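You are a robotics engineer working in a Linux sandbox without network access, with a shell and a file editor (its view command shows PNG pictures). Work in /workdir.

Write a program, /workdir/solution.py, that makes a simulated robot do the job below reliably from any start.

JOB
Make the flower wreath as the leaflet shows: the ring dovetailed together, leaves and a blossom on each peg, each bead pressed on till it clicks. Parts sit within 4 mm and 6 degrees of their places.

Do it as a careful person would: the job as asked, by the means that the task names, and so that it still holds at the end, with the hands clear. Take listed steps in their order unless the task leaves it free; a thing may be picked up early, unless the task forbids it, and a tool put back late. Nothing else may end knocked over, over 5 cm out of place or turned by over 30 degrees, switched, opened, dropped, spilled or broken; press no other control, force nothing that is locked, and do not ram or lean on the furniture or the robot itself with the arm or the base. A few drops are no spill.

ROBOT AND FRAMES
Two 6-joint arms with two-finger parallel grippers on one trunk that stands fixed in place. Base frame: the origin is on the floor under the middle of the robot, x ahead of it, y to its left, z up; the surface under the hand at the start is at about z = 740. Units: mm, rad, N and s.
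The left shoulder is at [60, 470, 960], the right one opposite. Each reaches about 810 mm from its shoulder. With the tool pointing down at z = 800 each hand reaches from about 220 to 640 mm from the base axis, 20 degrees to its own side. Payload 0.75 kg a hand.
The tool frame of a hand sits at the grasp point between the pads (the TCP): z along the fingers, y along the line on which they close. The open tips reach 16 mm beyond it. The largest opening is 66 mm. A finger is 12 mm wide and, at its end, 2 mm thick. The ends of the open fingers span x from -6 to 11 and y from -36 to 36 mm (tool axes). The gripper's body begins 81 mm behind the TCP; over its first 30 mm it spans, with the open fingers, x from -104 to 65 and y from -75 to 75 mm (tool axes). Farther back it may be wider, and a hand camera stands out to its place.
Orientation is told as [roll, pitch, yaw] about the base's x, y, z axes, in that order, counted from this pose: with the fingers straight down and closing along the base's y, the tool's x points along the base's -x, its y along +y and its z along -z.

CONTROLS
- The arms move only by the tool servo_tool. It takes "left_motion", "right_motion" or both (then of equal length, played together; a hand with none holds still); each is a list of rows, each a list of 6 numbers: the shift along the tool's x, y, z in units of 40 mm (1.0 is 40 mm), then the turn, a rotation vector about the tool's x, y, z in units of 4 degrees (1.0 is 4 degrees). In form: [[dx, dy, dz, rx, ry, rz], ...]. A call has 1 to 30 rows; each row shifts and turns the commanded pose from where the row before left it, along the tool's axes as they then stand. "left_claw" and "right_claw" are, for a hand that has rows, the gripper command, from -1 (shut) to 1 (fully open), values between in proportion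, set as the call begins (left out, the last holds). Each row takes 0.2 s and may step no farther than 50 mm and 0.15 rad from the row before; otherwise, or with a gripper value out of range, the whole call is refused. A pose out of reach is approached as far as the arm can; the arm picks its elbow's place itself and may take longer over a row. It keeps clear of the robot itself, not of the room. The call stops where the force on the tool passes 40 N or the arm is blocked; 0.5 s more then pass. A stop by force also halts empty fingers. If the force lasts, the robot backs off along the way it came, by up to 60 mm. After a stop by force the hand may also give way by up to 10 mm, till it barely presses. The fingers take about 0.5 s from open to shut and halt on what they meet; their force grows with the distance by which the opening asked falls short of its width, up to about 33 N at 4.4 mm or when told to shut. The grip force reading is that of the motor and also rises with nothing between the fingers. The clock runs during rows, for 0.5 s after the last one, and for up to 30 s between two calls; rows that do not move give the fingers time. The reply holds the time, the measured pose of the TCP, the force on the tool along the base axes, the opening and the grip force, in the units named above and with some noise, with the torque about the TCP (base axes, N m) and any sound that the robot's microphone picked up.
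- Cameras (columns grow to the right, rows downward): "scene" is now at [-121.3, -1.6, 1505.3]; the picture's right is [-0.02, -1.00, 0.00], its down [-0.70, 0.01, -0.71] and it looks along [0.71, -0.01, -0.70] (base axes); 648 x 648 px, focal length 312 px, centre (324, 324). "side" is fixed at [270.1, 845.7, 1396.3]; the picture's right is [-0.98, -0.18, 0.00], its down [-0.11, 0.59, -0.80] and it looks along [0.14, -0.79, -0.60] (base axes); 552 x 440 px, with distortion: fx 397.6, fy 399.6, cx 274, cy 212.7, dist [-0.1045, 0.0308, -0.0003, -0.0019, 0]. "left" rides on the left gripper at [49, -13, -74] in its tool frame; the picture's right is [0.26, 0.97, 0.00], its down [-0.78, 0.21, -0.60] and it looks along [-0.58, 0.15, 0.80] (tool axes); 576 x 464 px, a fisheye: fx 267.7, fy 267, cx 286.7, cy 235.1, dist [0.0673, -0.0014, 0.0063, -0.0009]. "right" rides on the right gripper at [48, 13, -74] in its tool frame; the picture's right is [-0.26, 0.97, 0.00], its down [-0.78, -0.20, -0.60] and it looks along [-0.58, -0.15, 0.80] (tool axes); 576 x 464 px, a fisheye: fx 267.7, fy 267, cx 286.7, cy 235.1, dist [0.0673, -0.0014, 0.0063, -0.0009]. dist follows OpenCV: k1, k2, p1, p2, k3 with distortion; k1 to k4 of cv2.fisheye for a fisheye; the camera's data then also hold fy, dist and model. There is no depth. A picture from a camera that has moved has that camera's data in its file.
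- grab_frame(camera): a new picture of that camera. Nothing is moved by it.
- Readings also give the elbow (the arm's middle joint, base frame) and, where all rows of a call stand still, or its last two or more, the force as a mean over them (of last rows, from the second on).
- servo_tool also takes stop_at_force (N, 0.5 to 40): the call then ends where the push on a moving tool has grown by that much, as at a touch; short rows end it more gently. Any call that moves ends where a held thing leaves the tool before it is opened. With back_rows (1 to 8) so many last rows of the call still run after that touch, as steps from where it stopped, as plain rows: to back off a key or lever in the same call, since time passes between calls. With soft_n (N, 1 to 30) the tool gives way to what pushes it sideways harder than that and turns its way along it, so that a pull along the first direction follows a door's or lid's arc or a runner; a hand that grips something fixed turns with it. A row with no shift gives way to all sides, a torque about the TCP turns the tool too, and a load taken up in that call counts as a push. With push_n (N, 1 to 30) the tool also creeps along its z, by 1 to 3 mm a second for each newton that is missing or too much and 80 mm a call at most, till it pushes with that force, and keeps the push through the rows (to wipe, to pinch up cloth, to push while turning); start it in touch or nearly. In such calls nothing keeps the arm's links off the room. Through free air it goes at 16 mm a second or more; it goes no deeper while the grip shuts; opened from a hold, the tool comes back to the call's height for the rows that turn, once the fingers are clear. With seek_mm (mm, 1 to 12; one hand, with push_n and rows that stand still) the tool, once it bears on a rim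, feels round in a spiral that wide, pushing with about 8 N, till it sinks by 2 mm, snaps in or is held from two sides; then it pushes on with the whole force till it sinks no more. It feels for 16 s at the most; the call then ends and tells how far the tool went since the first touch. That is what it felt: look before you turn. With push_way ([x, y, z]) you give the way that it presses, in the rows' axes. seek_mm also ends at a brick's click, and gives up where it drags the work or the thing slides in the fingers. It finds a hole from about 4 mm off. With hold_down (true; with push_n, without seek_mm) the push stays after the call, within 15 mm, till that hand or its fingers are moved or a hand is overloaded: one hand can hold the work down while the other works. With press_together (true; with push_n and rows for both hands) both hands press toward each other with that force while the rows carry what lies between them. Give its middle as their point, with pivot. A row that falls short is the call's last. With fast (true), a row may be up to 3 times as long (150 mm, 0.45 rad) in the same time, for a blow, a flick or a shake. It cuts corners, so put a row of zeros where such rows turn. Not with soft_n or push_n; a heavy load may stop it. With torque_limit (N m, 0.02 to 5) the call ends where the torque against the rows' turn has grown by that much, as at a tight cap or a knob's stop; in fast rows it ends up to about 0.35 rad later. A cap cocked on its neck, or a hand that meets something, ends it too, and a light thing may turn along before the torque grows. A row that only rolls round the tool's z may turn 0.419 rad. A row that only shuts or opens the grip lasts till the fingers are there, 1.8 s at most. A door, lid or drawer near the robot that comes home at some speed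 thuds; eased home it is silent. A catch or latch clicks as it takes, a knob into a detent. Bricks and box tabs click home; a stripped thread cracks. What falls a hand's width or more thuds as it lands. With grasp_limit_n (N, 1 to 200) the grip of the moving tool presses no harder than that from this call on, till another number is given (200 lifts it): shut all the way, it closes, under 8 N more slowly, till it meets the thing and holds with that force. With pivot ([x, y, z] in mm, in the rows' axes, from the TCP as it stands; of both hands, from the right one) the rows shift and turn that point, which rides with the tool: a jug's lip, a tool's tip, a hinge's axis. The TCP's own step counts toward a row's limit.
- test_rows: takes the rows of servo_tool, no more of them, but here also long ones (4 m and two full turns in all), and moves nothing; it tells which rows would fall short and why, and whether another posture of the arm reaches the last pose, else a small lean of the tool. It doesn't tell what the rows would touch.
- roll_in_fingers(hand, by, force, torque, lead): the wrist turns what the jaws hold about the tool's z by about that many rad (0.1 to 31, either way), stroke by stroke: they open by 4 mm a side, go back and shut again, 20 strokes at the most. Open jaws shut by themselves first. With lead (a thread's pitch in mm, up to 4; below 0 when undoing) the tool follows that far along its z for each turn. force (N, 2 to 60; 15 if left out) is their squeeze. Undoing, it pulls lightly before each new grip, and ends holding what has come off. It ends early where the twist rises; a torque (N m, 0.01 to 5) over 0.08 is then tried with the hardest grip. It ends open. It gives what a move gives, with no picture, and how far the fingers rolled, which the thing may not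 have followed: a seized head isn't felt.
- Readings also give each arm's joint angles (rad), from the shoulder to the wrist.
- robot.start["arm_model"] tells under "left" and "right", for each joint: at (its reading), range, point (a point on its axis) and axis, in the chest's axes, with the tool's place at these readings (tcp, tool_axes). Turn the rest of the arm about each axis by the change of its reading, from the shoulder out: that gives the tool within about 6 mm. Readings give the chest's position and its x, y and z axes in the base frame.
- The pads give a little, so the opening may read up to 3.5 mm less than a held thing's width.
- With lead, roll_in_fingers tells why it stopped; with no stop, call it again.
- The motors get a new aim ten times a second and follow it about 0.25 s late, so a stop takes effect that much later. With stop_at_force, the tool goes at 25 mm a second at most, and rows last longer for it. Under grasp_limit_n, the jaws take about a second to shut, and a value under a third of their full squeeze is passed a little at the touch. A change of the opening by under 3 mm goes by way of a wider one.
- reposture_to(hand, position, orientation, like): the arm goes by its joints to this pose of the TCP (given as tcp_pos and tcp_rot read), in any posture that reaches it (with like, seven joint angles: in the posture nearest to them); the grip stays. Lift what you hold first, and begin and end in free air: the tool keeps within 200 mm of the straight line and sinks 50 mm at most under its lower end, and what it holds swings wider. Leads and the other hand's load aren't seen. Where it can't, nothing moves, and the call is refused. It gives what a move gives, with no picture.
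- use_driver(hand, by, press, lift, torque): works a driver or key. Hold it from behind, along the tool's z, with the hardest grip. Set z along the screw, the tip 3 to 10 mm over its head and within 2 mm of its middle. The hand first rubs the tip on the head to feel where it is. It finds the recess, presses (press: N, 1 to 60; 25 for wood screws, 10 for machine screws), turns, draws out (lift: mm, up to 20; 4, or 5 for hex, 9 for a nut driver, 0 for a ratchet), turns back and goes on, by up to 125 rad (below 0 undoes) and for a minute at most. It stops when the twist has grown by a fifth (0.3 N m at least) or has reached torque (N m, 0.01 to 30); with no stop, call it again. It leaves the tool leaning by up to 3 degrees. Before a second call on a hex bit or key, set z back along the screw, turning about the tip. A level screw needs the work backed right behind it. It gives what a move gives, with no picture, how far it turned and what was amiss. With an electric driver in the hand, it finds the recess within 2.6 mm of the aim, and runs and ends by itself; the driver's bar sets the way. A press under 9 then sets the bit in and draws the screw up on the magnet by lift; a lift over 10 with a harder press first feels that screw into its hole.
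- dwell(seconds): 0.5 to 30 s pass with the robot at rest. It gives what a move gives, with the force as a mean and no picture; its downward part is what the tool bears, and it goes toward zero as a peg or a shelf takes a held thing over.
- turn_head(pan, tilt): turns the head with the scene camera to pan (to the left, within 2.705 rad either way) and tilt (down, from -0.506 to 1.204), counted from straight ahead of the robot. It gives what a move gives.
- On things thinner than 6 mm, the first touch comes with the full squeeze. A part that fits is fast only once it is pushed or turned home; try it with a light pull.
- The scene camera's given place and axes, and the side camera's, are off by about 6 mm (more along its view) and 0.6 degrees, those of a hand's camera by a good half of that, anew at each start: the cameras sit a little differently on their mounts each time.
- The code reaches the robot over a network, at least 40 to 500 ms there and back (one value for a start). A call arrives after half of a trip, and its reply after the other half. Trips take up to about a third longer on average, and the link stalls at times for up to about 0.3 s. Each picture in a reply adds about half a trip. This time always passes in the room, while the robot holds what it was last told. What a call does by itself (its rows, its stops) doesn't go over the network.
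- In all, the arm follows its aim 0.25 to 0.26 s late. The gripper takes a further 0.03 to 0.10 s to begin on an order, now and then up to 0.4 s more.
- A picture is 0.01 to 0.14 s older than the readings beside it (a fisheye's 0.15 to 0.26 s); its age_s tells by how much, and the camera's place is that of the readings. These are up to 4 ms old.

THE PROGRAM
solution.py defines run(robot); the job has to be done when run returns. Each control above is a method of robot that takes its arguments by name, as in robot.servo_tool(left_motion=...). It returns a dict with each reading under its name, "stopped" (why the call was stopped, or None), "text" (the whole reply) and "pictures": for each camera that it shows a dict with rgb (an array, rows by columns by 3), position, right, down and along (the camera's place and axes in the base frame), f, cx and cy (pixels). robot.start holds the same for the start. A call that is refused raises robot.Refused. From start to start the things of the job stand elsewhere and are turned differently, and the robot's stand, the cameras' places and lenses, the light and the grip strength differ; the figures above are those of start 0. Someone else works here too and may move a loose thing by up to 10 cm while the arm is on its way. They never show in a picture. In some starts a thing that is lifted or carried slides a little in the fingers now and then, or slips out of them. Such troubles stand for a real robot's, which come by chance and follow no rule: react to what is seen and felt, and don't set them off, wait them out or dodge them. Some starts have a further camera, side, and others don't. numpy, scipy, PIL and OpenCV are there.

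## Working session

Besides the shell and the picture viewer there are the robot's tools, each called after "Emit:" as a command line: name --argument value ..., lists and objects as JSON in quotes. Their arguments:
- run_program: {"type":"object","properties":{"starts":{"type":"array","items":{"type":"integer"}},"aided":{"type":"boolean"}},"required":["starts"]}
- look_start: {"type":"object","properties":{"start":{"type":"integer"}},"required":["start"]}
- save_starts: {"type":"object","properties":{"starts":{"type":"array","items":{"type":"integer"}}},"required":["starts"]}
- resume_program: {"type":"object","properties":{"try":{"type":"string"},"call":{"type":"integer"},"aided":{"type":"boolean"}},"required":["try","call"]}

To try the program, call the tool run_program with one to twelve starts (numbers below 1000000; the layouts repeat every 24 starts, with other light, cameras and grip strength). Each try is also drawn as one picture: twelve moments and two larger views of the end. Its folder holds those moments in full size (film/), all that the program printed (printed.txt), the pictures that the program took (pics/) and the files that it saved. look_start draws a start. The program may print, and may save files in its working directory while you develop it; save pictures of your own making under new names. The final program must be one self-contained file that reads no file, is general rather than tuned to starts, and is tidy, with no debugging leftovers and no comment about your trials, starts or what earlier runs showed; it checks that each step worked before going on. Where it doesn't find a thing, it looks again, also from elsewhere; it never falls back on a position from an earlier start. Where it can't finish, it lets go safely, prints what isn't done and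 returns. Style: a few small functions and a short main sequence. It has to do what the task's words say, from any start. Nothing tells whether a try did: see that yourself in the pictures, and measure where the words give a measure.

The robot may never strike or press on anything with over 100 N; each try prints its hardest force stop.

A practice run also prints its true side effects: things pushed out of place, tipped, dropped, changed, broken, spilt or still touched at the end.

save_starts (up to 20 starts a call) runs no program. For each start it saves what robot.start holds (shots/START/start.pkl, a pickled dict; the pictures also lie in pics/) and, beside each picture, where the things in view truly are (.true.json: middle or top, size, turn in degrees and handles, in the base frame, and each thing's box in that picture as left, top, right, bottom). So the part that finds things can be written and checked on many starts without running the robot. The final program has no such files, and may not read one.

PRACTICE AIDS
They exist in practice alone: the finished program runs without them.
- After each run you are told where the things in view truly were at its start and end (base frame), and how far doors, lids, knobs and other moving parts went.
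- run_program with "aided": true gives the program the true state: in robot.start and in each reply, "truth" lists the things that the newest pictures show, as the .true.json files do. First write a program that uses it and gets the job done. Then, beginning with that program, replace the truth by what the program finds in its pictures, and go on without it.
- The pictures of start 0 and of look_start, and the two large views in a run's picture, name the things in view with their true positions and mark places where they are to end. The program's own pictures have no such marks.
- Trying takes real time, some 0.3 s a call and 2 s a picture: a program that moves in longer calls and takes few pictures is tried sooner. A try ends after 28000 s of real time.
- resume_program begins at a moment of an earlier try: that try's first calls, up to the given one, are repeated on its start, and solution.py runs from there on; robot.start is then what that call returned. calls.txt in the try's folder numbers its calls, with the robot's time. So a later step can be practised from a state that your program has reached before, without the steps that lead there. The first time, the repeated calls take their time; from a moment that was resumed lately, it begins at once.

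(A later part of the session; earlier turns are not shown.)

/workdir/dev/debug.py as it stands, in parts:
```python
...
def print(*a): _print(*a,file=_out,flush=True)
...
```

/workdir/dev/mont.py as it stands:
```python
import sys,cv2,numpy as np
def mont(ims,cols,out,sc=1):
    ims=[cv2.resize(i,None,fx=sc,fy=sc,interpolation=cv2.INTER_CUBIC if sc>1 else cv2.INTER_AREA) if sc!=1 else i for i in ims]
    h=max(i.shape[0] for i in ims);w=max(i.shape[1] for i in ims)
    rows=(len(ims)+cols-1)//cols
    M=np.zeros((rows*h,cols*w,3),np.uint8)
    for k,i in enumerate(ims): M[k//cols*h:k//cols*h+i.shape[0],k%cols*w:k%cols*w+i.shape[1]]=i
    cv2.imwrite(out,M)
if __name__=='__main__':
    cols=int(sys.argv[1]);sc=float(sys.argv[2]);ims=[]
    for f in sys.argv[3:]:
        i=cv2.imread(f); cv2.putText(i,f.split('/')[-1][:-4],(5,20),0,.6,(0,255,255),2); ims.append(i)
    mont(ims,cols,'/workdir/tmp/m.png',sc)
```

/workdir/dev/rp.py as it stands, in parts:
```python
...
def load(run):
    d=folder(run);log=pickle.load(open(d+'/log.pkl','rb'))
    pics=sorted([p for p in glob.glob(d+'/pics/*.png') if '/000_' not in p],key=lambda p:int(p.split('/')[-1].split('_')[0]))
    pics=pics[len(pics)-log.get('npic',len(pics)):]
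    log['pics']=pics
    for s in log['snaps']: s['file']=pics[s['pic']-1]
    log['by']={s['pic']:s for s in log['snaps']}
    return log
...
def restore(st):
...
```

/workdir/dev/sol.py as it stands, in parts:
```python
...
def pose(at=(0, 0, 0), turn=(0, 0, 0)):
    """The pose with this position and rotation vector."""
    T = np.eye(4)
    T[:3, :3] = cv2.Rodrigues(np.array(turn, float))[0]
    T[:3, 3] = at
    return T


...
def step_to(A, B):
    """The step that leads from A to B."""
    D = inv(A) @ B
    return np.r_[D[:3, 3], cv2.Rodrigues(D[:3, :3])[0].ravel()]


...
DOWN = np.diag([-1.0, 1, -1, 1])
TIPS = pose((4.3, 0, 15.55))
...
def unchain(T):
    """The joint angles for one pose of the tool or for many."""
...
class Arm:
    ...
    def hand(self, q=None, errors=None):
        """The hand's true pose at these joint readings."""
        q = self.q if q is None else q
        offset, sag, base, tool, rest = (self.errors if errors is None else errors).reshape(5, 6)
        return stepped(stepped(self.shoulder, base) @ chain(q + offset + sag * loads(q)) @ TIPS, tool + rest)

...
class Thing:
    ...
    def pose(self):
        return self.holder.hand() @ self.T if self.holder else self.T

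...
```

```bash
cd /workdir && cat dev/debug.py dev/short.py dev/fake.py dev/sub.py dev/rp.py dev/lg.sh; cat dev/build.py
```

```text
import pickle as _pk, time as _time, traceback as _tb, zlib as _zl
np.set_printoptions(precision=1,suppress=True,linewidth=200)
_G=dict(clock=0,pic=0,calls=0,truth=None,snaps=[],moves=[],fits=[],world=None)
_out=open('log.txt','w');_print=print
def print(*a): _print(*a,file=_out,flush=True)
def _say(*a): print('%4.0f'%_G['clock'],*a)
def _f(T): return '(%.1f %.1f %.1f y%.1f t%.1f)'%(*T[:3,3],np.degrees(yaw_of(T)),np.degrees(tilt_of(T)))
def _s(s): return '[%.1f %.1f %.1f|%.1f %.1f %.1f]'%(*s[:3],*np.degrees(s[3:]))
def _name(t):
    w=_G['world'];return t.kind[:2]+str(w.of_kind(t.kind).index(t))
class _Robot:
    def __init__(s,r): s.r=r;s.start=r.start;s.Refused=r.Refused
    def __getattr__(s,n):
        def call(**k):
            o=getattr(s.r,n)(**k);_G['calls']+=1;_G['clock']=o.get('clock',_G['clock']);_G['truth']=o.get('truth');_G['reply']=o
            if n=='grab_frame': _G['pic']+=1;_G['meta']={a:b for a,b in o['pictures'][k['camera']].items() if a!='rgb'}
            if _G['clock']>_CAP: raise RuntimeError('time cap')
            if o.get('stopped'): _say('STOPPED',o['stopped'])
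            for l in o['text'].split('\n'):
                if n!='grab_frame' and not l.startswith(('left_','right_','clock','chest','head pan','left joints allow','right joints allow')): _say('TEXT',l[:150])
            return o
        return call
def _state(w,P=True):
    return dict(P=_zl.compress(np.triu(w.belief.P).tobytes(),1) if P else None,n=len(w.belief.P),things=[(t.kind,t.T.copy(),t.holder.side if t.holder else None,getattr(t,'span',None),g,{k:v for k,v in vars(t).items() if k not in('T','solids','holder','span','views')}) for g in('boards','parts','fixtures') for t in getattr(w,g)],
        cams=[{k:(v.copy() if hasattr(v,'copy') else v) for k,v in vars(a).items() if k not in('robot','belief','held')} for a in [w.head]+w.arms],middle=getattr(w,'middle',None))
def _wrap(owner,name,after=None,before=None):
    g=globals()
    if not owner and name not in g: return
    f=getattr(owner,name) if owner else g[name]
    def h(*a,**k):
        if before: before(*a,**k)
        r=f(*a,**k)
        if after: after(r,*a,**k)
        return r
    if owner: setattr(owner,name,h)
    else: g[name]=h
def _pre_study(w,cam,view,wanted=()): _G['pre']=_state(w);_G['t']=_time.process_time()
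def _post_study(seen,w,cam,view,wanted=()):
    _G['snaps'].append(dict(pic=_G['pic'],meta=_G['meta'],cam=getattr(cam,'side','head'),pre=_G['pre'],post=_state(w,False),wanted=[_name(t) for t in wanted],seen=[_name(t) for t in seen],truth=_G['truth'],call=_G['calls']))
    _say(' look#%d'%_G['pic'],getattr(cam,'side','head')[0],' '.join(sorted(_name(t) for t in seen)),*['MISS '+_name(t) for t in wanted if t not in seen],'%.1fs'%(_time.process_time()-_G['t']))
_wrap(World,'study',_post_study,_pre_study)
_wrap(World,'__init__',lambda r,w,*a:_G.update(world=w))
_wrap(World,'survey',lambda r,w,*a:_say('survey',' '.join('%s%.2f'%(_name(t),getattr(t,'score',9)) for t in w.parts if getattr(t,'score',9)<.55),'mat',_f(w.boards[0].T)))
_wrap(Arm,'find_fingers',lambda r,a,v:_say('fingers',r,_s(step_to(inv(TIPS)@a.given_mount,a.mount))))
def _pre_follow(a,path,*x,**k): _G['mv']=dict(side=a.side,q0=a.q.copy(),c0=a.command.copy(),trim=a.trim.copy(),goal=path[-1].copy(),n=len(path),t=_G['clock'])
def _post_follow(r,a,*x,**k): _G['moves'].append(dict(_G['mv'],q=a.q.copy(),c=a.command.copy(),force=_G['reply'].get(a.side+'_ft_force'),moment=_G['reply'].get(a.side+'_moment')))
_wrap(Arm,'follow',_post_follow,_pre_follow)
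_wrap(Arm,'grip',lambda r,a,o:_say(' grip %.1f -> %.1f'%(o,a.opening)))
_wrap(None,'plan_ring',lambda r,w:_say('ring',_f(r[0]),r[1],'errors',[np.degrees(a.errors[:6]) for a in w.arms]))
_wrap(None,'pick',None,lambda w,m:_say('PICK call',_G['calls'],_name(m.thing),m.arm.side,'cost %.1f w%.0f'%(m.cost,m.width),_f(m.thing.T),'lean %.0f'%np.degrees(np.arcsin((m.thing.T@m.grasp)[2,0])),'at',m.grasp[:3,3],'to',_f(m.goal)))
def _pre_line(*a,**k): _G['c']=_G['calls']
_wrap(None,'line_up',lambda r,a,h,t,p=((0,0,0),),*x,**k:_say(' line_up','n',_G['calls']-_G['c'],'off %.2f %.1f'%offset(a,h,p)),_pre_line)
_wrap(None,'sink',lambda r,a,h,*x,**k:_say(' sink n',_G['calls']-_G['c'],'off %.2f %.1f'%offset(a,h)),_pre_line)
_wrap(None,'advance',None,lambda w,kind,k,b:_say('STEP',kind,k))
def _pre_rec(w,t):
    _say('TROUBLE',t,[l.strip().split(', ')[-1] for l in _tb.format_tb(t.__traceback__) for l in l.split('\n')[:1] if not l.endswith('in h')][1:]);_G['troubles']=_G.get('troubles',0)+1
    if _G['troubles']>_MAXT: raise RuntimeError('too many troubles')
_MAXT=4
_wrap(None,'recover',None,_pre_rec)
_wrap(None,'engage',lambda *a,**k:(_G.update(eng=None),_say(' ENGAGED')),lambda w,a,seat,entry,tol,p=((0,0,0),),**k:_G.update(eng=(a,seat,p)))
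def _post_look(r,w,arm,*x):
    if _G.get('eng') and arm.held:
        a,seat,p=_G['eng'];D=inv(seat())@a.held.pose;_say('   rel',_s(np.r_[(apply(D,p)-p).mean(0),step_to(np.eye(4),D)[3:]]),'j3 %.2f'%a.q[2])
_wrap(World,'look',_post_look)
def _post_go(r,w,arm,goal):
    t=_G['go'];ring=w.ring();c=[(norm(s[:3]),k,s) for k,g in ring.items() if g is not t for sp in spins(t.kind) for S in ([round_ring(pi/3),round_ring(-pi/3)] if t.kind=='segment' else [SEATS[t.kind]]) for s in [step_to(g.T@S@sp,t.T)] if abs(s[5])<pi/len(spins(t.kind))+.01 and norm(s[:3])<20]
    _say('PUT',_name(t),_f(t.T),*['%d%s'%(k,_s(s)) for _,k,s in c])
_wrap(None,'let_go',_post_go,lambda w,a,g:_G.update(go=a.held,eng=None))
def _post_bead(r,w,b,c,v): _say(' bead',_name(b),r,_f(b.T))
_wrap(World,'measure_bead',_post_bead)
def _pre_level(w,t,z,*a):
    if _G['clock']>30: _say(' level',_name(t),'%.1f t%.1f'%(t.at[2]-z,np.degrees(tilt_of(t.T))))
_wrap(World,'level',None,_pre_level)
_wrap(None,'press_home',lambda r,w,a:_say('PRESSED',r,_f(a.held.pose)),lambda w,a:_say('PRESS call',_G['calls'],_f(a.held.pose)))
_CAP=3000
_run=run
def run(robot):
    try: _run(_Robot(robot))
    except Exception: print(_tb.format_exc()[-900 if 'time cap' not in _tb.format_exc() and 'many troub' not in _tb.format_exc() else -20:])
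    _say('END calls',_G['calls'],'pics',_G['pic'],'cpu %.0f'%_time.process_time())
    _pk.dump(dict(snaps=_G['snaps'],moves=_G['moves'],npic=_G['pic']),open('log.pkl','wb'))
_CAP=480
def steps_left(w,last):
    wr=w.wreath();k=_G.setdefault('k',1 if int(w.robot.start['left_tcp_pos'][0])%2 else 5)
    return [s for s in [('bow',0),('segment',k),('leaf',k),('blue',k),('bead',k)] if s not in wr]
# dry run with a perfect arm and no pictures: finds coding errors and plan failures
import sys,pickle,numpy as np
G={};exec(compile(open('/workdir/solution.py').read(),'/workdir/solution.py','exec'),G)
from kin import *
o=pickle.load(open(f'/workdir/runs/008_start{sys.argv[1]}/log.pkl','rb'))
class R:
    class Refused(Exception): pass
    def __init__(s): s.start=o[0];s.T={h:readT(o[0],h) for h in SH};s.w={h:66 for h in SH};s.t=0
    def reply(s):
        d=dict(stopped=None,text='clock click',clock=s.t)
        for h in SH:
            q=ik(h,s.T[h]);lo,hi=G['friction'](q);s.q=getattr(s,'q',{});s.q[h]=np.clip(s.q.get(h,q),q-hi,q-lo);T=fk(h,s.q[h])
            d[h+'_tcp_pos']=T[:3,3];d[h+'_tcp_rot']=Rot.from_matrix(T[:3,:3]@R0).as_euler('xyz');d[h+'_gripper_width']=s.w[h];d[h+'_ft_force']=[0,0,0]
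        return d
    def turn_head(s,**k): return s.reply()
    def dwell(s,**k): return s.reply()
    def reposture_to(s,hand,position,orientation,like): s.T[hand]=T_(Rof(orientation),position);s.t+=1;return s.reply()
    def servo_tool(s,**k):
        for h in SH:
            for r in k.get(h+'_motion',[]):
                r=np.array(r);assert np.linalg.norm(r[:3])*40<50 and np.radians(np.linalg.norm(r[3:])*4)<.15,r
                s.T[h]=s.T[h]@T_(Rot.from_rotvec(np.radians(4*r[3:])).as_matrix(),40*r[:3]);s.t+=.2
            if h+'_claw' in k: s.w[h]=33*(1+k[h+'_claw']) or W[0]-2
        s.t+=.7;return s.reply()
    def grab_frame(s,camera):
        if camera=='scene': return o[8]
        p=dict(o[0]['pictures'][camera]);C=readT(s.reply(),camera)@np.linalg.inv(readT(o[0],camera))@G['camera_pose'](p)
        p.update(position=C[:3,3],right=C[:3,0],down=C[:3,1],along=C[:3,2]);return dict(pictures={camera:p},text='')
W=[0]
G['World'].study=lambda w,c,v,wanted=():set(w.parts)
G['World'].felt_colour=lambda w,v:np.array([.03,-.02])
G['Arm'].find_fingers=lambda a,v:True
G['_wrap'](None,'pick',None,lambda w,m:W.__setitem__(0,m.width))
def _fix(r,w):
    for t in w.parts:
        if t.kind not in G['SYMMETRY']: t.T[2,3]=w.ground(t.at[None])[0]-t.solids[0].low
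G['_wrap'](G['World'],'survey',_fix)
import os;os.chdir('/workdir/tmp');G['run'](R())
def sub(f,a,b):
    import glob
    f=glob.glob('/workdir/src/'+f+'*.py')[0] if len(f)==1 else '/workdir/'+f
    s=open(f).read();assert s.count(a)==1,(f,s.count(a),a);open(f,'w').write(s.replace(a,b))
def redef(f,name,new):
    """replaces a def (top level or method) by new text"""
    import glob,ast
    f=glob.glob('/workdir/src/'+f+'*.py')[0];L=open(f).read().split('\n')
    n=[x for x in ast.walk(ast.parse('\n'.join(L))) if isinstance(x,(ast.FunctionDef,ast.ClassDef)) and x.name==name];assert len(n)==1,(name,len(n))
    a,b=n[0].lineno-1,n[0].end_lineno
    if not new.strip():
        while b<len(L) and not L[b].strip(): b+=1
    L[a:b]=new.strip('\n').split('\n') if new.strip() else [];open(f,'w').write('\n'.join(L).rstrip('\n')+'\n')
"""replay helpers: load(run) ; world(snap,'pre'|'post') -> (world, camera, view)"""
from sol import *
import pickle,glob,zlib,sys,time
np.set_printoptions(precision=2,suppress=True,linewidth=200)
def f(T): return '(%.1f %.1f %.1f y%.1f t%.1f)'%(*T[:3,3],np.degrees(yaw_of(T)),np.degrees(tilt_of(T)))
def s6(s): return '[%.2f %.2f %.2f|%.2f %.2f %.2f]'%(*s[:3],*np.degrees(s[3:]))
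def folder(run):
    a,b=run.split('_') if '_' in run else (None,run)
    return sorted(glob.glob('/workdir/runs/%s_start%s'%('%03d'%int(a) if a else '*',b)))[-1]
def load(run):
    d=folder(run);log=pickle.load(open(d+'/log.pkl','rb'))
    pics=sorted([p for p in glob.glob(d+'/pics/*.png') if '/000_' not in p],key=lambda p:int(p.split('/')[-1].split('_')[0]))
    pics=pics[len(pics)-log.get('npic',len(pics)):]
    log['pics']=pics
    for s in log['snaps']: s['file']=pics[s['pic']-1]
    log['by']={s['pic']:s for s in log['snaps']}
    return log
def name(w,t): return t.kind[:2]+str(w.of_kind(t.kind).index(t))
def thing(w,n): return [t for t in w.boards+w.parts+w.fixtures if name(w,t)==n][0]
def restore(st):
    w=World.__new__(World);w.robot=None;w.closed_ring={};w.belief=Belief();w.boards,w.parts,w.fixtures=[],[],[]
    if st['P']:
        P=np.frombuffer(zlib.decompress(st['P'])).reshape(st['n'],st['n']);w.belief.P=P+np.triu(P,1).T
    cams=[]
    for cls,d in zip((Head,Arm,Arm),st['cams']):
        c=cls.__new__(cls);c.__dict__.update({k:(v.copy() if hasattr(v,'copy') else v) for k,v in d.items()});c.belief=w.belief;c.held=None;cams.append(c);w.belief.nodes.append(c)
    w.head,w.arms=cams[0],cams[1:];w.middle=st['middle']
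    for kind,T,holder,span,g,*more in st['things']:
        t=Thing(kind,T.copy());getattr(w,g).append(t)
        if more: t.__dict__.update(more[0])
        if span is not None: t.span=span;w.belief.nodes.append(t)
        if holder: t.holder=w.arms[holder=='right'];t.holder.held=t
    for k,v in st.get('extra',{}).items(): setattr(w,k,{a:thing(w,b) for a,b in v.items()})
    return w
def world(s,which='pre'):
    w=restore(s[which]);cam={'head':w.head,'left':w.arms[0],'right':w.arms[1]}[s['cam']]
    v=View(dict(s['meta'],rgb=cv2.imread(s['file'])[...,::-1]),cam.eye(),cam.cast)
    if cam is not w.head: cam.hide_hand(v)
    return w,cam,v
def draw(w,v,sc=1,crop=None,plain=False,label=''):
    im=np.uint8(v.rgb[...,::-1]);x0,y0=0,0
    if crop: x0,y0,x1,y1=crop;im=im[y0:y1,x0:x1]
    im=cv2.resize(im,None,fx=sc,fy=sc,interpolation=cv2.INTER_CUBIC)
    for t in [] if plain else w.boards+w.parts+w.fixtures:
        T=t.pose
        if (inv(v.T)@T)[2,3]<0: continue
        for so in t.solids:
            p=so.edges(lambda p:v.pixels(p,T),apply(inv(T),v.T[:3,3]))[0]
            if not len(p): continue
            px=v.pixels(p,T)
            for q,ok in zip(px,v.shows(px)):
                c=((q-(x0,y0)+.5)*sc-.5).round().astype(int)
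                if ok and 0<=c[0]<im.shape[1] and 0<=c[1]<im.shape[0]: im[c[1]:c[1]+1+(sc>1.4),c[0]:c[0]+1+(sc>1.4)]=(0,0,255) if so.hue else (255,255,0)
        c=(v.pixels(t.at[None])[0]-(x0,y0))*sc
        if abs(c).max()<3000: cv2.putText(im,name(w,t),(int(c[0])+12,int(c[1])-12),0,.4,(255,255,255),1)
    cv2.putText(im,label,(5,18),0,.6,(0,255,255),2)
    return im
def refilter(log,first,last):
    """runs the filter anew over snaps first..last (no handling in between)"""
    w=restore(log['by'][first]['pre'])
    for n in range(first,last+1):
        if n not in log['by']: continue
        s=log['by'][n];w0,c0,v=world(s);c=([w.head]+w.arms)[([w0.head]+w0.arms).index(c0)]
        c.mount,c.opening,c.cast=c0.mount,c0.opening,c0.cast;c.note(c.shoulder@chain(c0.q));v.T=c.eye()
        seen=w.study(c,v,[thing(w,a) for a in s['wanted']])
        yield n,w,c,v,seen
#!/bin/bash
# lg.sh RUN START [brief]
f=/workdir/runs/$(printf %03d $1)_start$2/log.txt
if [ -n "$3" ]; then cut -c1-150 $f | grep -v "look#[0-9]* [lrh] [a-z0-9 ]* [0-9.]*s$\|line_up\|sink n\|grip \| rel \|STEP\|ENGAGED"
else cut -c1-150 $f | grep -v "look#[0-9]* [lrh] [a-z0-9 ]* [0-9.]*s$"; fi
import glob,sys
s='\n\n'.join(open(f).read() for f in sorted(glob.glob('/workdir/src/*.py')))
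open('/workdir/dev/sol.py','w').write(s)
if len(sys.argv)>1:
    for f in sys.argv[1:]:
        if f!='final': s+='\n\n'+open('/workdir/dev/'+f).read()
    open('/workdir/solution.py','w').write(s)
```

```bash
cd /workdir && cat dev/t_bead.py dev/beadset.py dev/bench.py dev/t_disc.py dev/t_survey.py dev/see.py; ls dev runs
```

```text
from beadset import *
from mont import mont
LIES=np.array([pose()]+[about('z',radians(a))@about('y',radians(t)) for t in range(75,181,15) for a in range(0,360,12)])
WAYS=polar(1,np.arange(48)*pi/24)
def lie(view,at,show=None):
    scale=view.focal[0]/norm(at-view.T[:3,3])
    c=view.pixels(at[None])[0]
    run=np.arange(4,13,.1)
    rgb=sample(view.rgb,c+WAYS[:,None]*run[:,None]*scale)
    s=(rgb[...,0]-rgb[...,2])/(rgb[...,0]+rgb[...,2]+8)
    inner=np.median(s[:,:25])
    edge=np.full(48,8.)
    for _ in range(2):
        i=np.clip(((edge+1.8-4)/.1).astype(int),0,len(run)-1)
        outer=np.minimum(s[np.arange(48),i],inner-.2)
        m=s>(inner+outer.clip(LO))[:,None]/2
        k=np.cumsum(m-.3,1).argmax(1);edge=run[k]
    pts=WAYS*edge[:,None]
    h=(pts@WAYS.T).max(0)
    Ts=pose(at)@LIES
    H=(((view.pixels(apply(Ts,BEAD.points))-c)/scale)@WAYS.T).max(1)
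    A=np.c_[np.ones(48),WAYS];R=h-H;co=R@np.linalg.pinv(A).T;R=R-co@A.T
    cost=np.sqrt((R**2).mean(1))
    facing=-(Ts[:,:3,2]@unit(view.T[:3,3]-at))
    bore=view.pixels(apply(Ts,at_height(disc(1.8),-6.3)))+co[:,None,1:]*scale
    rim=view.pixels(apply(Ts,at_height(disc(5.6),-7)))+co[:,None,1:]*scale
    dark=1-sample(view.rgb,bore)[...,0].mean(1)/np.percentile(sample(view.rgb,rim)[...,0],30,axis=1)
    total=cost+np.clip(3*facing-.5,0,1)*np.clip(.15-dark,-.3,.15)
    return cost,total,dark,facing,co,c+pts*scale
LO=0
if __name__=='__main__':
    keep=pickle.load(open('/workdir/tmp/beadkeep.pkl','rb'));up=[]
    for r,n,nm,w,c,v,b in cases(R17):
        if (r,n,nm) not in keep: continue
        sc,P=search(v,'bead',b.at[:2]-8,b.at[:2]+8,b.at[2],1)[0]
        if sc<.5: continue
        cost,total,dark,facing,co,pts=lie(v,P[:3,3]);k=1+total[1:].argmin()
        tip=(r,nm) in(('17_0','be2'),('17_0','be3'),('17_10','be0'),('17_1','be3')) and n!=28
        if tip or total[k]<total[0]-.03: print(r,n,nm,'TIP' if tip else '   ','up %.2f best %.2f %.2f'%(cost[0],cost[k],total[k]),'tilt %.0f az %.0f'%(np.degrees(tilt_of(LIES[k])),np.degrees(np.arctan2(LIES[k][1,2],LIES[k][0,2]))),'dark %.2f face %.2f'%(dark[k],facing[k]),'view %.0f'%np.degrees(np.arccos(-facing[0])),'size %.2f'%co[k,0])
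        if not tip: up.append((cost[0],total[0]-total[k],co[0,0]))
    print(np.percentile(up,[0,10,50,90,100],axis=0).T)
from rp import *
def cases(runs):
    for r in runs:
        log=load(r)
        for s in log['snaps']:
            for nm in s['wanted']:
                if nm.startswith('be') and s['cam']!='head':
                    w,c,v=world(s,'post');b=thing(w,nm)
                    if not b.holder: yield r,s['pic'],nm,w,c,v,b
def crop(v,b,lab,size=104,Ts=()):
    p=v.pixels(b.at[None])[0];r=int(267*12/norm(b.at-v.T[:3,3]));im=cv2.getRectSubPix(np.uint8(v.rgb[...,::-1]),(2*r+1,2*r+1),tuple(p));im=cv2.resize(im,(size,size),interpolation=cv2.INTER_CUBIC)
    for T,col in Ts:
        for q in v.pixels(BEAD.edges(lambda p:v.pixels(p,T),None)[0],T): cv2.circle(im,tuple(((q-p)*size/(2*r+1)+size/2).astype(int).tolist()),0,col,1)
    cv2.putText(im,lab,(1,10),0,.35,(255,255,255));return im
R17=['17_%d'%k for k in (0,1,2,3,5,6,7,8,9,10,11)]
if __name__=='__main__':
    from mont import mont
    ims=[];done=set()
    for r,n,nm,w,c,v,b in cases(sys.argv[1:] or R17):
        if (r,nm) in done and r!='17_0': continue
        done.add((r,nm));ims.append(crop(v,b,'%s:%d %s %.0f'%(r[3:],n,nm[2],np.degrees(tilt_of(b.T)))))
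    mont(ims,12,'/workdir/tmp/m.png')
"""cases(): (run, pic, world, view, [(kind, T, shown, dist, elev)]) with true poses in my part frames"""
from rp import *
import sol
NAME={'leaf spray':'leaf','ring segment':'segment','bow segment':'bow','felt blossom':'blossom'}
def true_pose(x):
    k=NAME[x['name']];c=np.array(x['centre']);yaw=radians(x['yaw'])
    z=x['foot_top_z'][0]+(x['foot_top_z'][1]-x['foot_top_z'][0]-x['size'][2])/2
    if k=='segment': return pose((c[0],c[1],z),(yaw+pi/2)*UP)@pose((5,3,0))
    if k=='bow': return pose((c[0],c[1],z),(yaw+pi/2)*UP)@pose((-4,3,0))
    return pose((c[0],c[1],z),(yaw+(radians(18) if k=='blossom' else 0))*UP)
RUNS=['17_%d'%i for i in range(12) if i!=4]+['18_%d'%i for i in(12,13,14,16,17,19)]
def cases(runs=RUNS,pics=lambda n:n<14 or n%7==0):
    for r in runs:
        log=load(r)
        for s in log['snaps']:
            if not pics(s['pic']) or not s['truth'] or len(s['seen'])<2 or s['cam']=='head': continue
            w,c,v=world(s,'post')
            if c.held: continue
            w.hide_leaflet(v);tr=[]
            for x in s['truth']:
                T=true_pose(x);k=NAME[x['name']];so=SHAPES['blue' if k=='blossom' else k][0];e=v.T[:3,3]-T[:3,3]
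                tr.append((k,T,v.shows(v.pixels(at_height(so.rim,so.high),T)).mean(),norm(e),unit(e)[2],x['tilt']))
            yield r,s['pic'],w,v,tr
from bench import *
from multiprocessing import Pool
cv2.setNumThreads(1)
def job(run):
    rows=[]
    for r,p,w,v,tr in cases([run],lambda n:n<14 or n in(14,21,28)):
        lo,hi=np.maximum(v.T[:2,3]-260,AREA[0][0]),np.minimum(v.T[:2,3]+260,AREA[0][1]);eye=v.T[:3,3]
        got=set()
        for kind in ('segment','bow'):
            K='blossom' if kind in BLOSSOM_ORDER else kind
            for sc,C in search(v,kind,lo,hi,RESTING[kind],SETS[kind]+2):
                if sc<.33 or unit(eye-C[:3,3])[2]<.5: continue
                ti=.1 if kind=='bead' else 7
                F=best_fit(v,SHAPES[kind],C,spread(8,8,ti,8),[],[None]) if sc>.37 else Fit(v,SHAPES[kind],C,spread(8,8,ti,8))
                if not F.hits: continue
                per=2*pi/len(spins(kind))
                m=[i for i,(k,T,*_) in enumerate(tr) if k==K and norm(F.T[:2,3]-T[:2,3])<22 and abs((yaw_of(inv(T)@F.T)+per/2)%per-per/2)<.12]
                rows.append((r,p,K,bool(m),sc,F.share,F.hits,v.shows(v.pixels(at_height(SHAPES[kind][0].rim,0),F.T)).mean(),F.T,norm(eye-F.T[:3,3])))
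                if m and F.share>.6: got.add(m[0])
        for i,t in enumerate(tr):
            if t[2]>.7 and t[3]<330 and t[4]>.55 and (abs(t[1][:2,3]-eye[:2])<250).all(): rows.append((r,p,t[0],'want',i in got,t))
    return rows
if __name__=='__main__':
    rows=sum(Pool(2).map(job,RUNS),[]);pickle.dump(rows,open('/workdir/tmp/disc.pkl','wb'))
    for K in('segment','bow'):
        W=[r for r in rows if r[2]==K and r[3]=='want'];print(K,'wanted',len(W),'missed',[(r[0],r[1],int(r[5][1][2,3]),r[5][5]) for r in W if not r[4]])
        for ok in(True,False):
            a=np.array([r[4:8] for r in rows if r[2]==K and r[3] is ok and r[7]>.6])
            if len(a): print('  ',ok,len(a),'score',np.percentile(a[:,0],[1,10,50,90,99,100]),'share',np.percentile(a[:,1],[1,10,50,90,99,100]))
        print('   FP',[(r[0],r[1],round(r[5],2),r[6],round(r[7],2)) for r in rows if r[2]==K and r[3] is False and r[5]>.55 and r[7]>.5][:12])
from sol import *
import pickle,time,sys
np.set_printoptions(precision=2,suppress=True,linewidth=200)
NAME={'bow':'bow segment','segment':'ring segment','leaf':'leaf spray'}
class R: pass
for s in (0,1,2,3,5,6):
  o=pickle.load(open(f'/workdir/runs/008_start{s}/log.pkl','rb'))
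  for k in (7,8):
    r=R();r.start=o[0];r.grab_frame=lambda camera:o[k]
    w=World(r);t=time.time();w.survey();tr=o[k]['truth'];tr=tr['things'] if isinstance(tr,dict) else tr
    txt=''
    for p in w.boards+w.parts:
        txt+=' %s%.2f'%(p.kind[:2],p.score)
        if p in w.parts and p.kind!='bead':
            c=apply(p.T,(-5,-2,0) if p.kind in('bow','segment') else (0,0,0))
            m=min([x for x in tr if x['name']==NAME.get(p.kind,'felt blossom')],key=lambda x:norm(c[:2]-x['centre'][:2]))
            d=norm(c[:2]-m['centre'][:2]);n=360/SYMMETRY.get(p.kind,1);a=(np.degrees(yaw_of(p.T))-m['yaw']-90*(n==360)+n/2)%n-n/2
            if d>25 or abs(a)>10: txt+='(%.0f %.0f)'%(d,a)
    print(s,k,'%.1fs'%(time.time()-t),w.head.cast,(w.fixtures[0].at-w.boards[0].at).round(),txt)
"""see.py RUN n n.. [sc=1] [cols=3] [crop=x0,y0,x1,y1] [pre] [plain]; RUN may be given again between numbers"""
from rp import *
from mont import mont
import os
o=dict(a.split('=') for a in sys.argv if '=' in a);ims=[]
for a in sys.argv[1:]:
    if '_' in a: log=load(a.lstrip('_'))
    elif a[0].isdigit():
        lo,hi=(a.split('-')*2)[:2] if '-' not in a else a.split('-')
        for n in range(int(lo),int(hi)+1):
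            if n not in log['by']: ims.append(cv2.imread(log['pics'][n-1]));continue
            w,c,v=world(log['by'][n],'pre' if 'pre' in sys.argv else 'post')
            ims.append(draw(w,v,float(o.get('sc',1)),eval(o.get('crop','None')),'plain' in sys.argv,str(n)))
if os.path.exists('/workdir/tmp/m.png'): os.remove('/workdir/tmp/m.png')
mont(ims,min(len(ims),int(o.get('cols',3))),'/workdir/tmp/m.png')
dev:
a.py
b.py
base0.py
beads.json
beadset.py
bench.py
build.py
cam.py
debug.py
e1.py
exp_fric.py
exp_ik.py
fake.py
fitbead.py
fitfinger.py
fitfric.py
fitik.py
fitseg.py
ikdata.py
kin.py
lg.sh
mont.py
mv.py
nsim.py
plot.py
rp.py
see.py
shapes0.py
short.py
sol.py
sub.py
t_bead.py
t_disc.py
t_survey.py
vis0.py

runs:
003_start0
004_start0
004_start1
004_start2
004_start3
005_start0
005_start24
005_start48
006_start0
006_start24
006_start48
007_start14
007_start18
007_start28
007_start4
007_start7
008_start0
008_start1
008_start2
008_start3
008_start5
008_start6
009_start34
009_start8
009_start9
010_start34
011_start34
012_start0
013_start0
013_start1
013_start3
014_start0
014_start1
014_start3
015_start3
015_start8
016_start0
016_start1
016_start3
017_start0
017_start1
017_start10
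017_start11
017_start2
017_start3
017_start4
017_start5
017_start6
017_start7
017_start8
017_start9
018_start12
018_start13
018_start14
018_start15
018_start16
018_start17
018_start19
018_start8
```

View /workdir/start0/pics/000_scene.png

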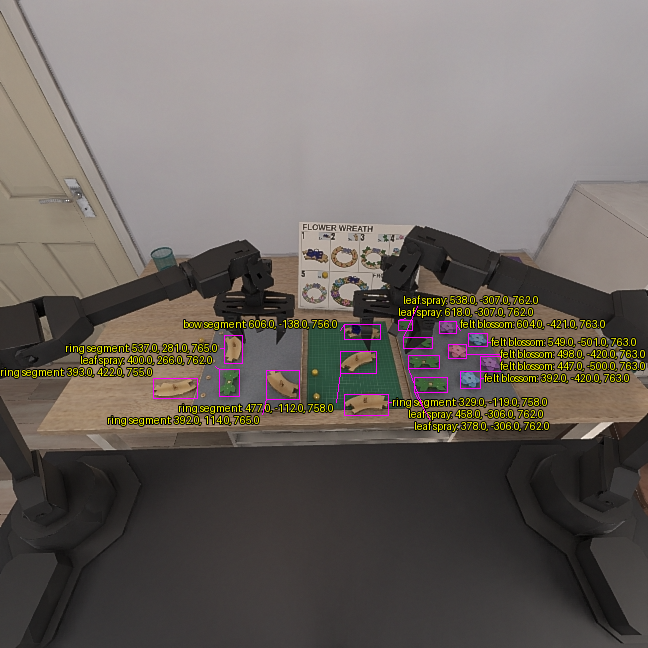

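```bash
cd /workdir; python3 dev/build.py; cat > dev/a.py <<'E'
from rp import *
for r in ['17_%d'%i for i in range(12) if i!=4]+['18_%d'%i for i in(12,13,14,16,17,19)]:
    log=load(r);w=restore(log['snaps'][-1]['post']);t=r
    for a in w.arms:
        for at in ((450,250*a.sign,930),(450,0,930)):
            H=pose(at)@DOWN;q=unchain(inv(a.shoulder)@H@inv(TIPS));D=a.hand(q)
            t+='  %s %.1f'%(np.round(D[:3,3]-H[:3,3]),np.degrees(norm(step_to(H,D)[3:])))
    print(t)
E
python3 dev/a.py; grep -h -i "STOPPED\|TEXT" runs/01[78]*/log.txt | cut -c6-110 | sort | uniq -c | sort -rn | head -20; python3 dev/mont.py 4 0.6 shots/{0,4,13,19}/pics/*left.png shots/{0,4,13,19}/pics/*right.png
```

```text
17_0  [ 5. -2. -2.] 2.4  [-15.  22. -13.] 2.0  [ 6.  1. -1.] 6.4  [-16. -25.  -8.] 5.2
17_1  [-7. -5. -2.] 2.2  [-29.  22. -12.] 2.6  [-6. -6. -5.] 3.6  [-27. -29. -12.] 2.7
17_2  [ 6.  1. -1.] 2.3  [-15.  27. -11.] 2.6  [11.  6. -1.] 4.2  [-14. -19.  -7.] 3.7
17_3  [-10.   9.   1.] 6.6  [-28.  35.  -8.] 8.3  [-2. 12. -3.] 7.0  [-23. -16.  -9.] 6.3
17_5  [ 7. -5. -0.] 8.5  [-14.  23. -10.] 8.2  [ 2. -7. -5.] 0.7  [-17. -31. -14.] 1.1
17_6  [-12.   9.  13.] 4.5  [-32.  36.   4.] 5.0  [-3.  8. -4.] 3.0  [-28. -17. -12.] 3.3
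17_7  [-10.   9.  -2.] 2.8  [-27.  36. -11.] 2.5  [-7.  1. -4.] 3.7  [-23. -22. -10.] 2.9
17_8  [-8.  4.  1.] 3.6  [-29.  31. -12.] 2.7  [-5.  4. -2.] 3.7  [-25. -22. -10.] 3.5
17_9  [-11. -15.   1.] 5.6  [-36.  14.  -8.] 4.7  [-13. -22.  -4.] 9.6  [-31. -41. -12.] 8.1
17_10  [ 1.  2. -1.] 1.7  [-21.  27. -12.] 1.7  [ 6.  3. -5.] 4.5  [-15. -19. -15.] 5.6
17_11  [ 4. -2. -0.] 2.7  [-18.  23.  -8.] 2.5  [ 4.  5. -2.] 2.2  [-18. -19. -10.] 2.2
18_12  [ 1. -2. -1.] 5.7  [-24.  20. -10.] 4.9  [-2.  1. -4.] 1.6  [-22. -27. -13.] 1.8
18_13  [-1.  1. -2.] 2.8  [-21.  30. -12.] 2.6  [-1. -8. -3.] 4.3  [-20. -32. -12.] 3.3
18_14  [ 9. -2. -2.] 2.2  [-13.  26. -10.] 1.9  [ 7.  1. -1.] 4.3  [-15. -23. -10.] 4.2
18_16  [-7.  1. -1.] 3.4  [-28.  29. -12.] 2.7  [-1.  3. -5.] 3.0  [-24. -20. -14.] 4.1
18_17  [-2.  6. -1.] 3.3  [-28.  29. -12.] 2.7  [-6.  9. -2.] 3.6  [-26. -18.  -8.] 3.6
18_19  [-1. -7. -0.] 2.7  [-26.  18. -10.] 3.1  [-5. -5. -4.] 1.3  [-23. -28. -12.] 1.9
      5 TEXT stops so far: 1, the hardest at 41 N
      2 TROUBLE the left arm stopped: out of reach ['in advance', 'in pick', 'in glide', 'in follow', 'in send']
      2 TEXT left hand out of reach, approached as far as the arm can: row 3 (row 3: the arm would meet the robot
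      1 TROUBLE the right arm stopped: stopped in row 4 (right hand): the held thing left the tool; the commanded
      1 TROUBLE the right arm stopped: stopped in row 3 (right hand): the held thing left the tool; the commanded
      1 TROUBLE the left arm stopped: stopped in row 16 (left hand): the force on the tool passed its limit at 41
      1 TROUBLE the left arm stopped: stopped in row 14 (left hand): the held thing left the tool; the commanded 
      1 TEXT stopped in row 4 (right hand): the held thing left the tool; the commanded pose is now the measured 
      1 TEXT stopped in row 3 (right hand): the held thing left the tool; the commanded pose is now the measured 
      1 TEXT stopped in row 16 (left hand): the force on the tool passed its limit at 41 N (the readings are from
      1 TEXT stopped in row 14 (left hand): the held thing left the tool; the commanded pose is now the measured 
      1 STOPPED stopped in row 4 (right hand): the held thing left the tool; the commanded pose is now the measur
      1 STOPPED stopped in row 3 (right hand): the held thing left the tool; the commanded pose is now the measur
      1 STOPPED stopped in row 16 (left hand): the force on the tool passed its limit at 41 N (the readings are f
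      1 STOPPED stopped in row 14 (left hand): the held thing left the tool; the commanded pose is now the measur
```

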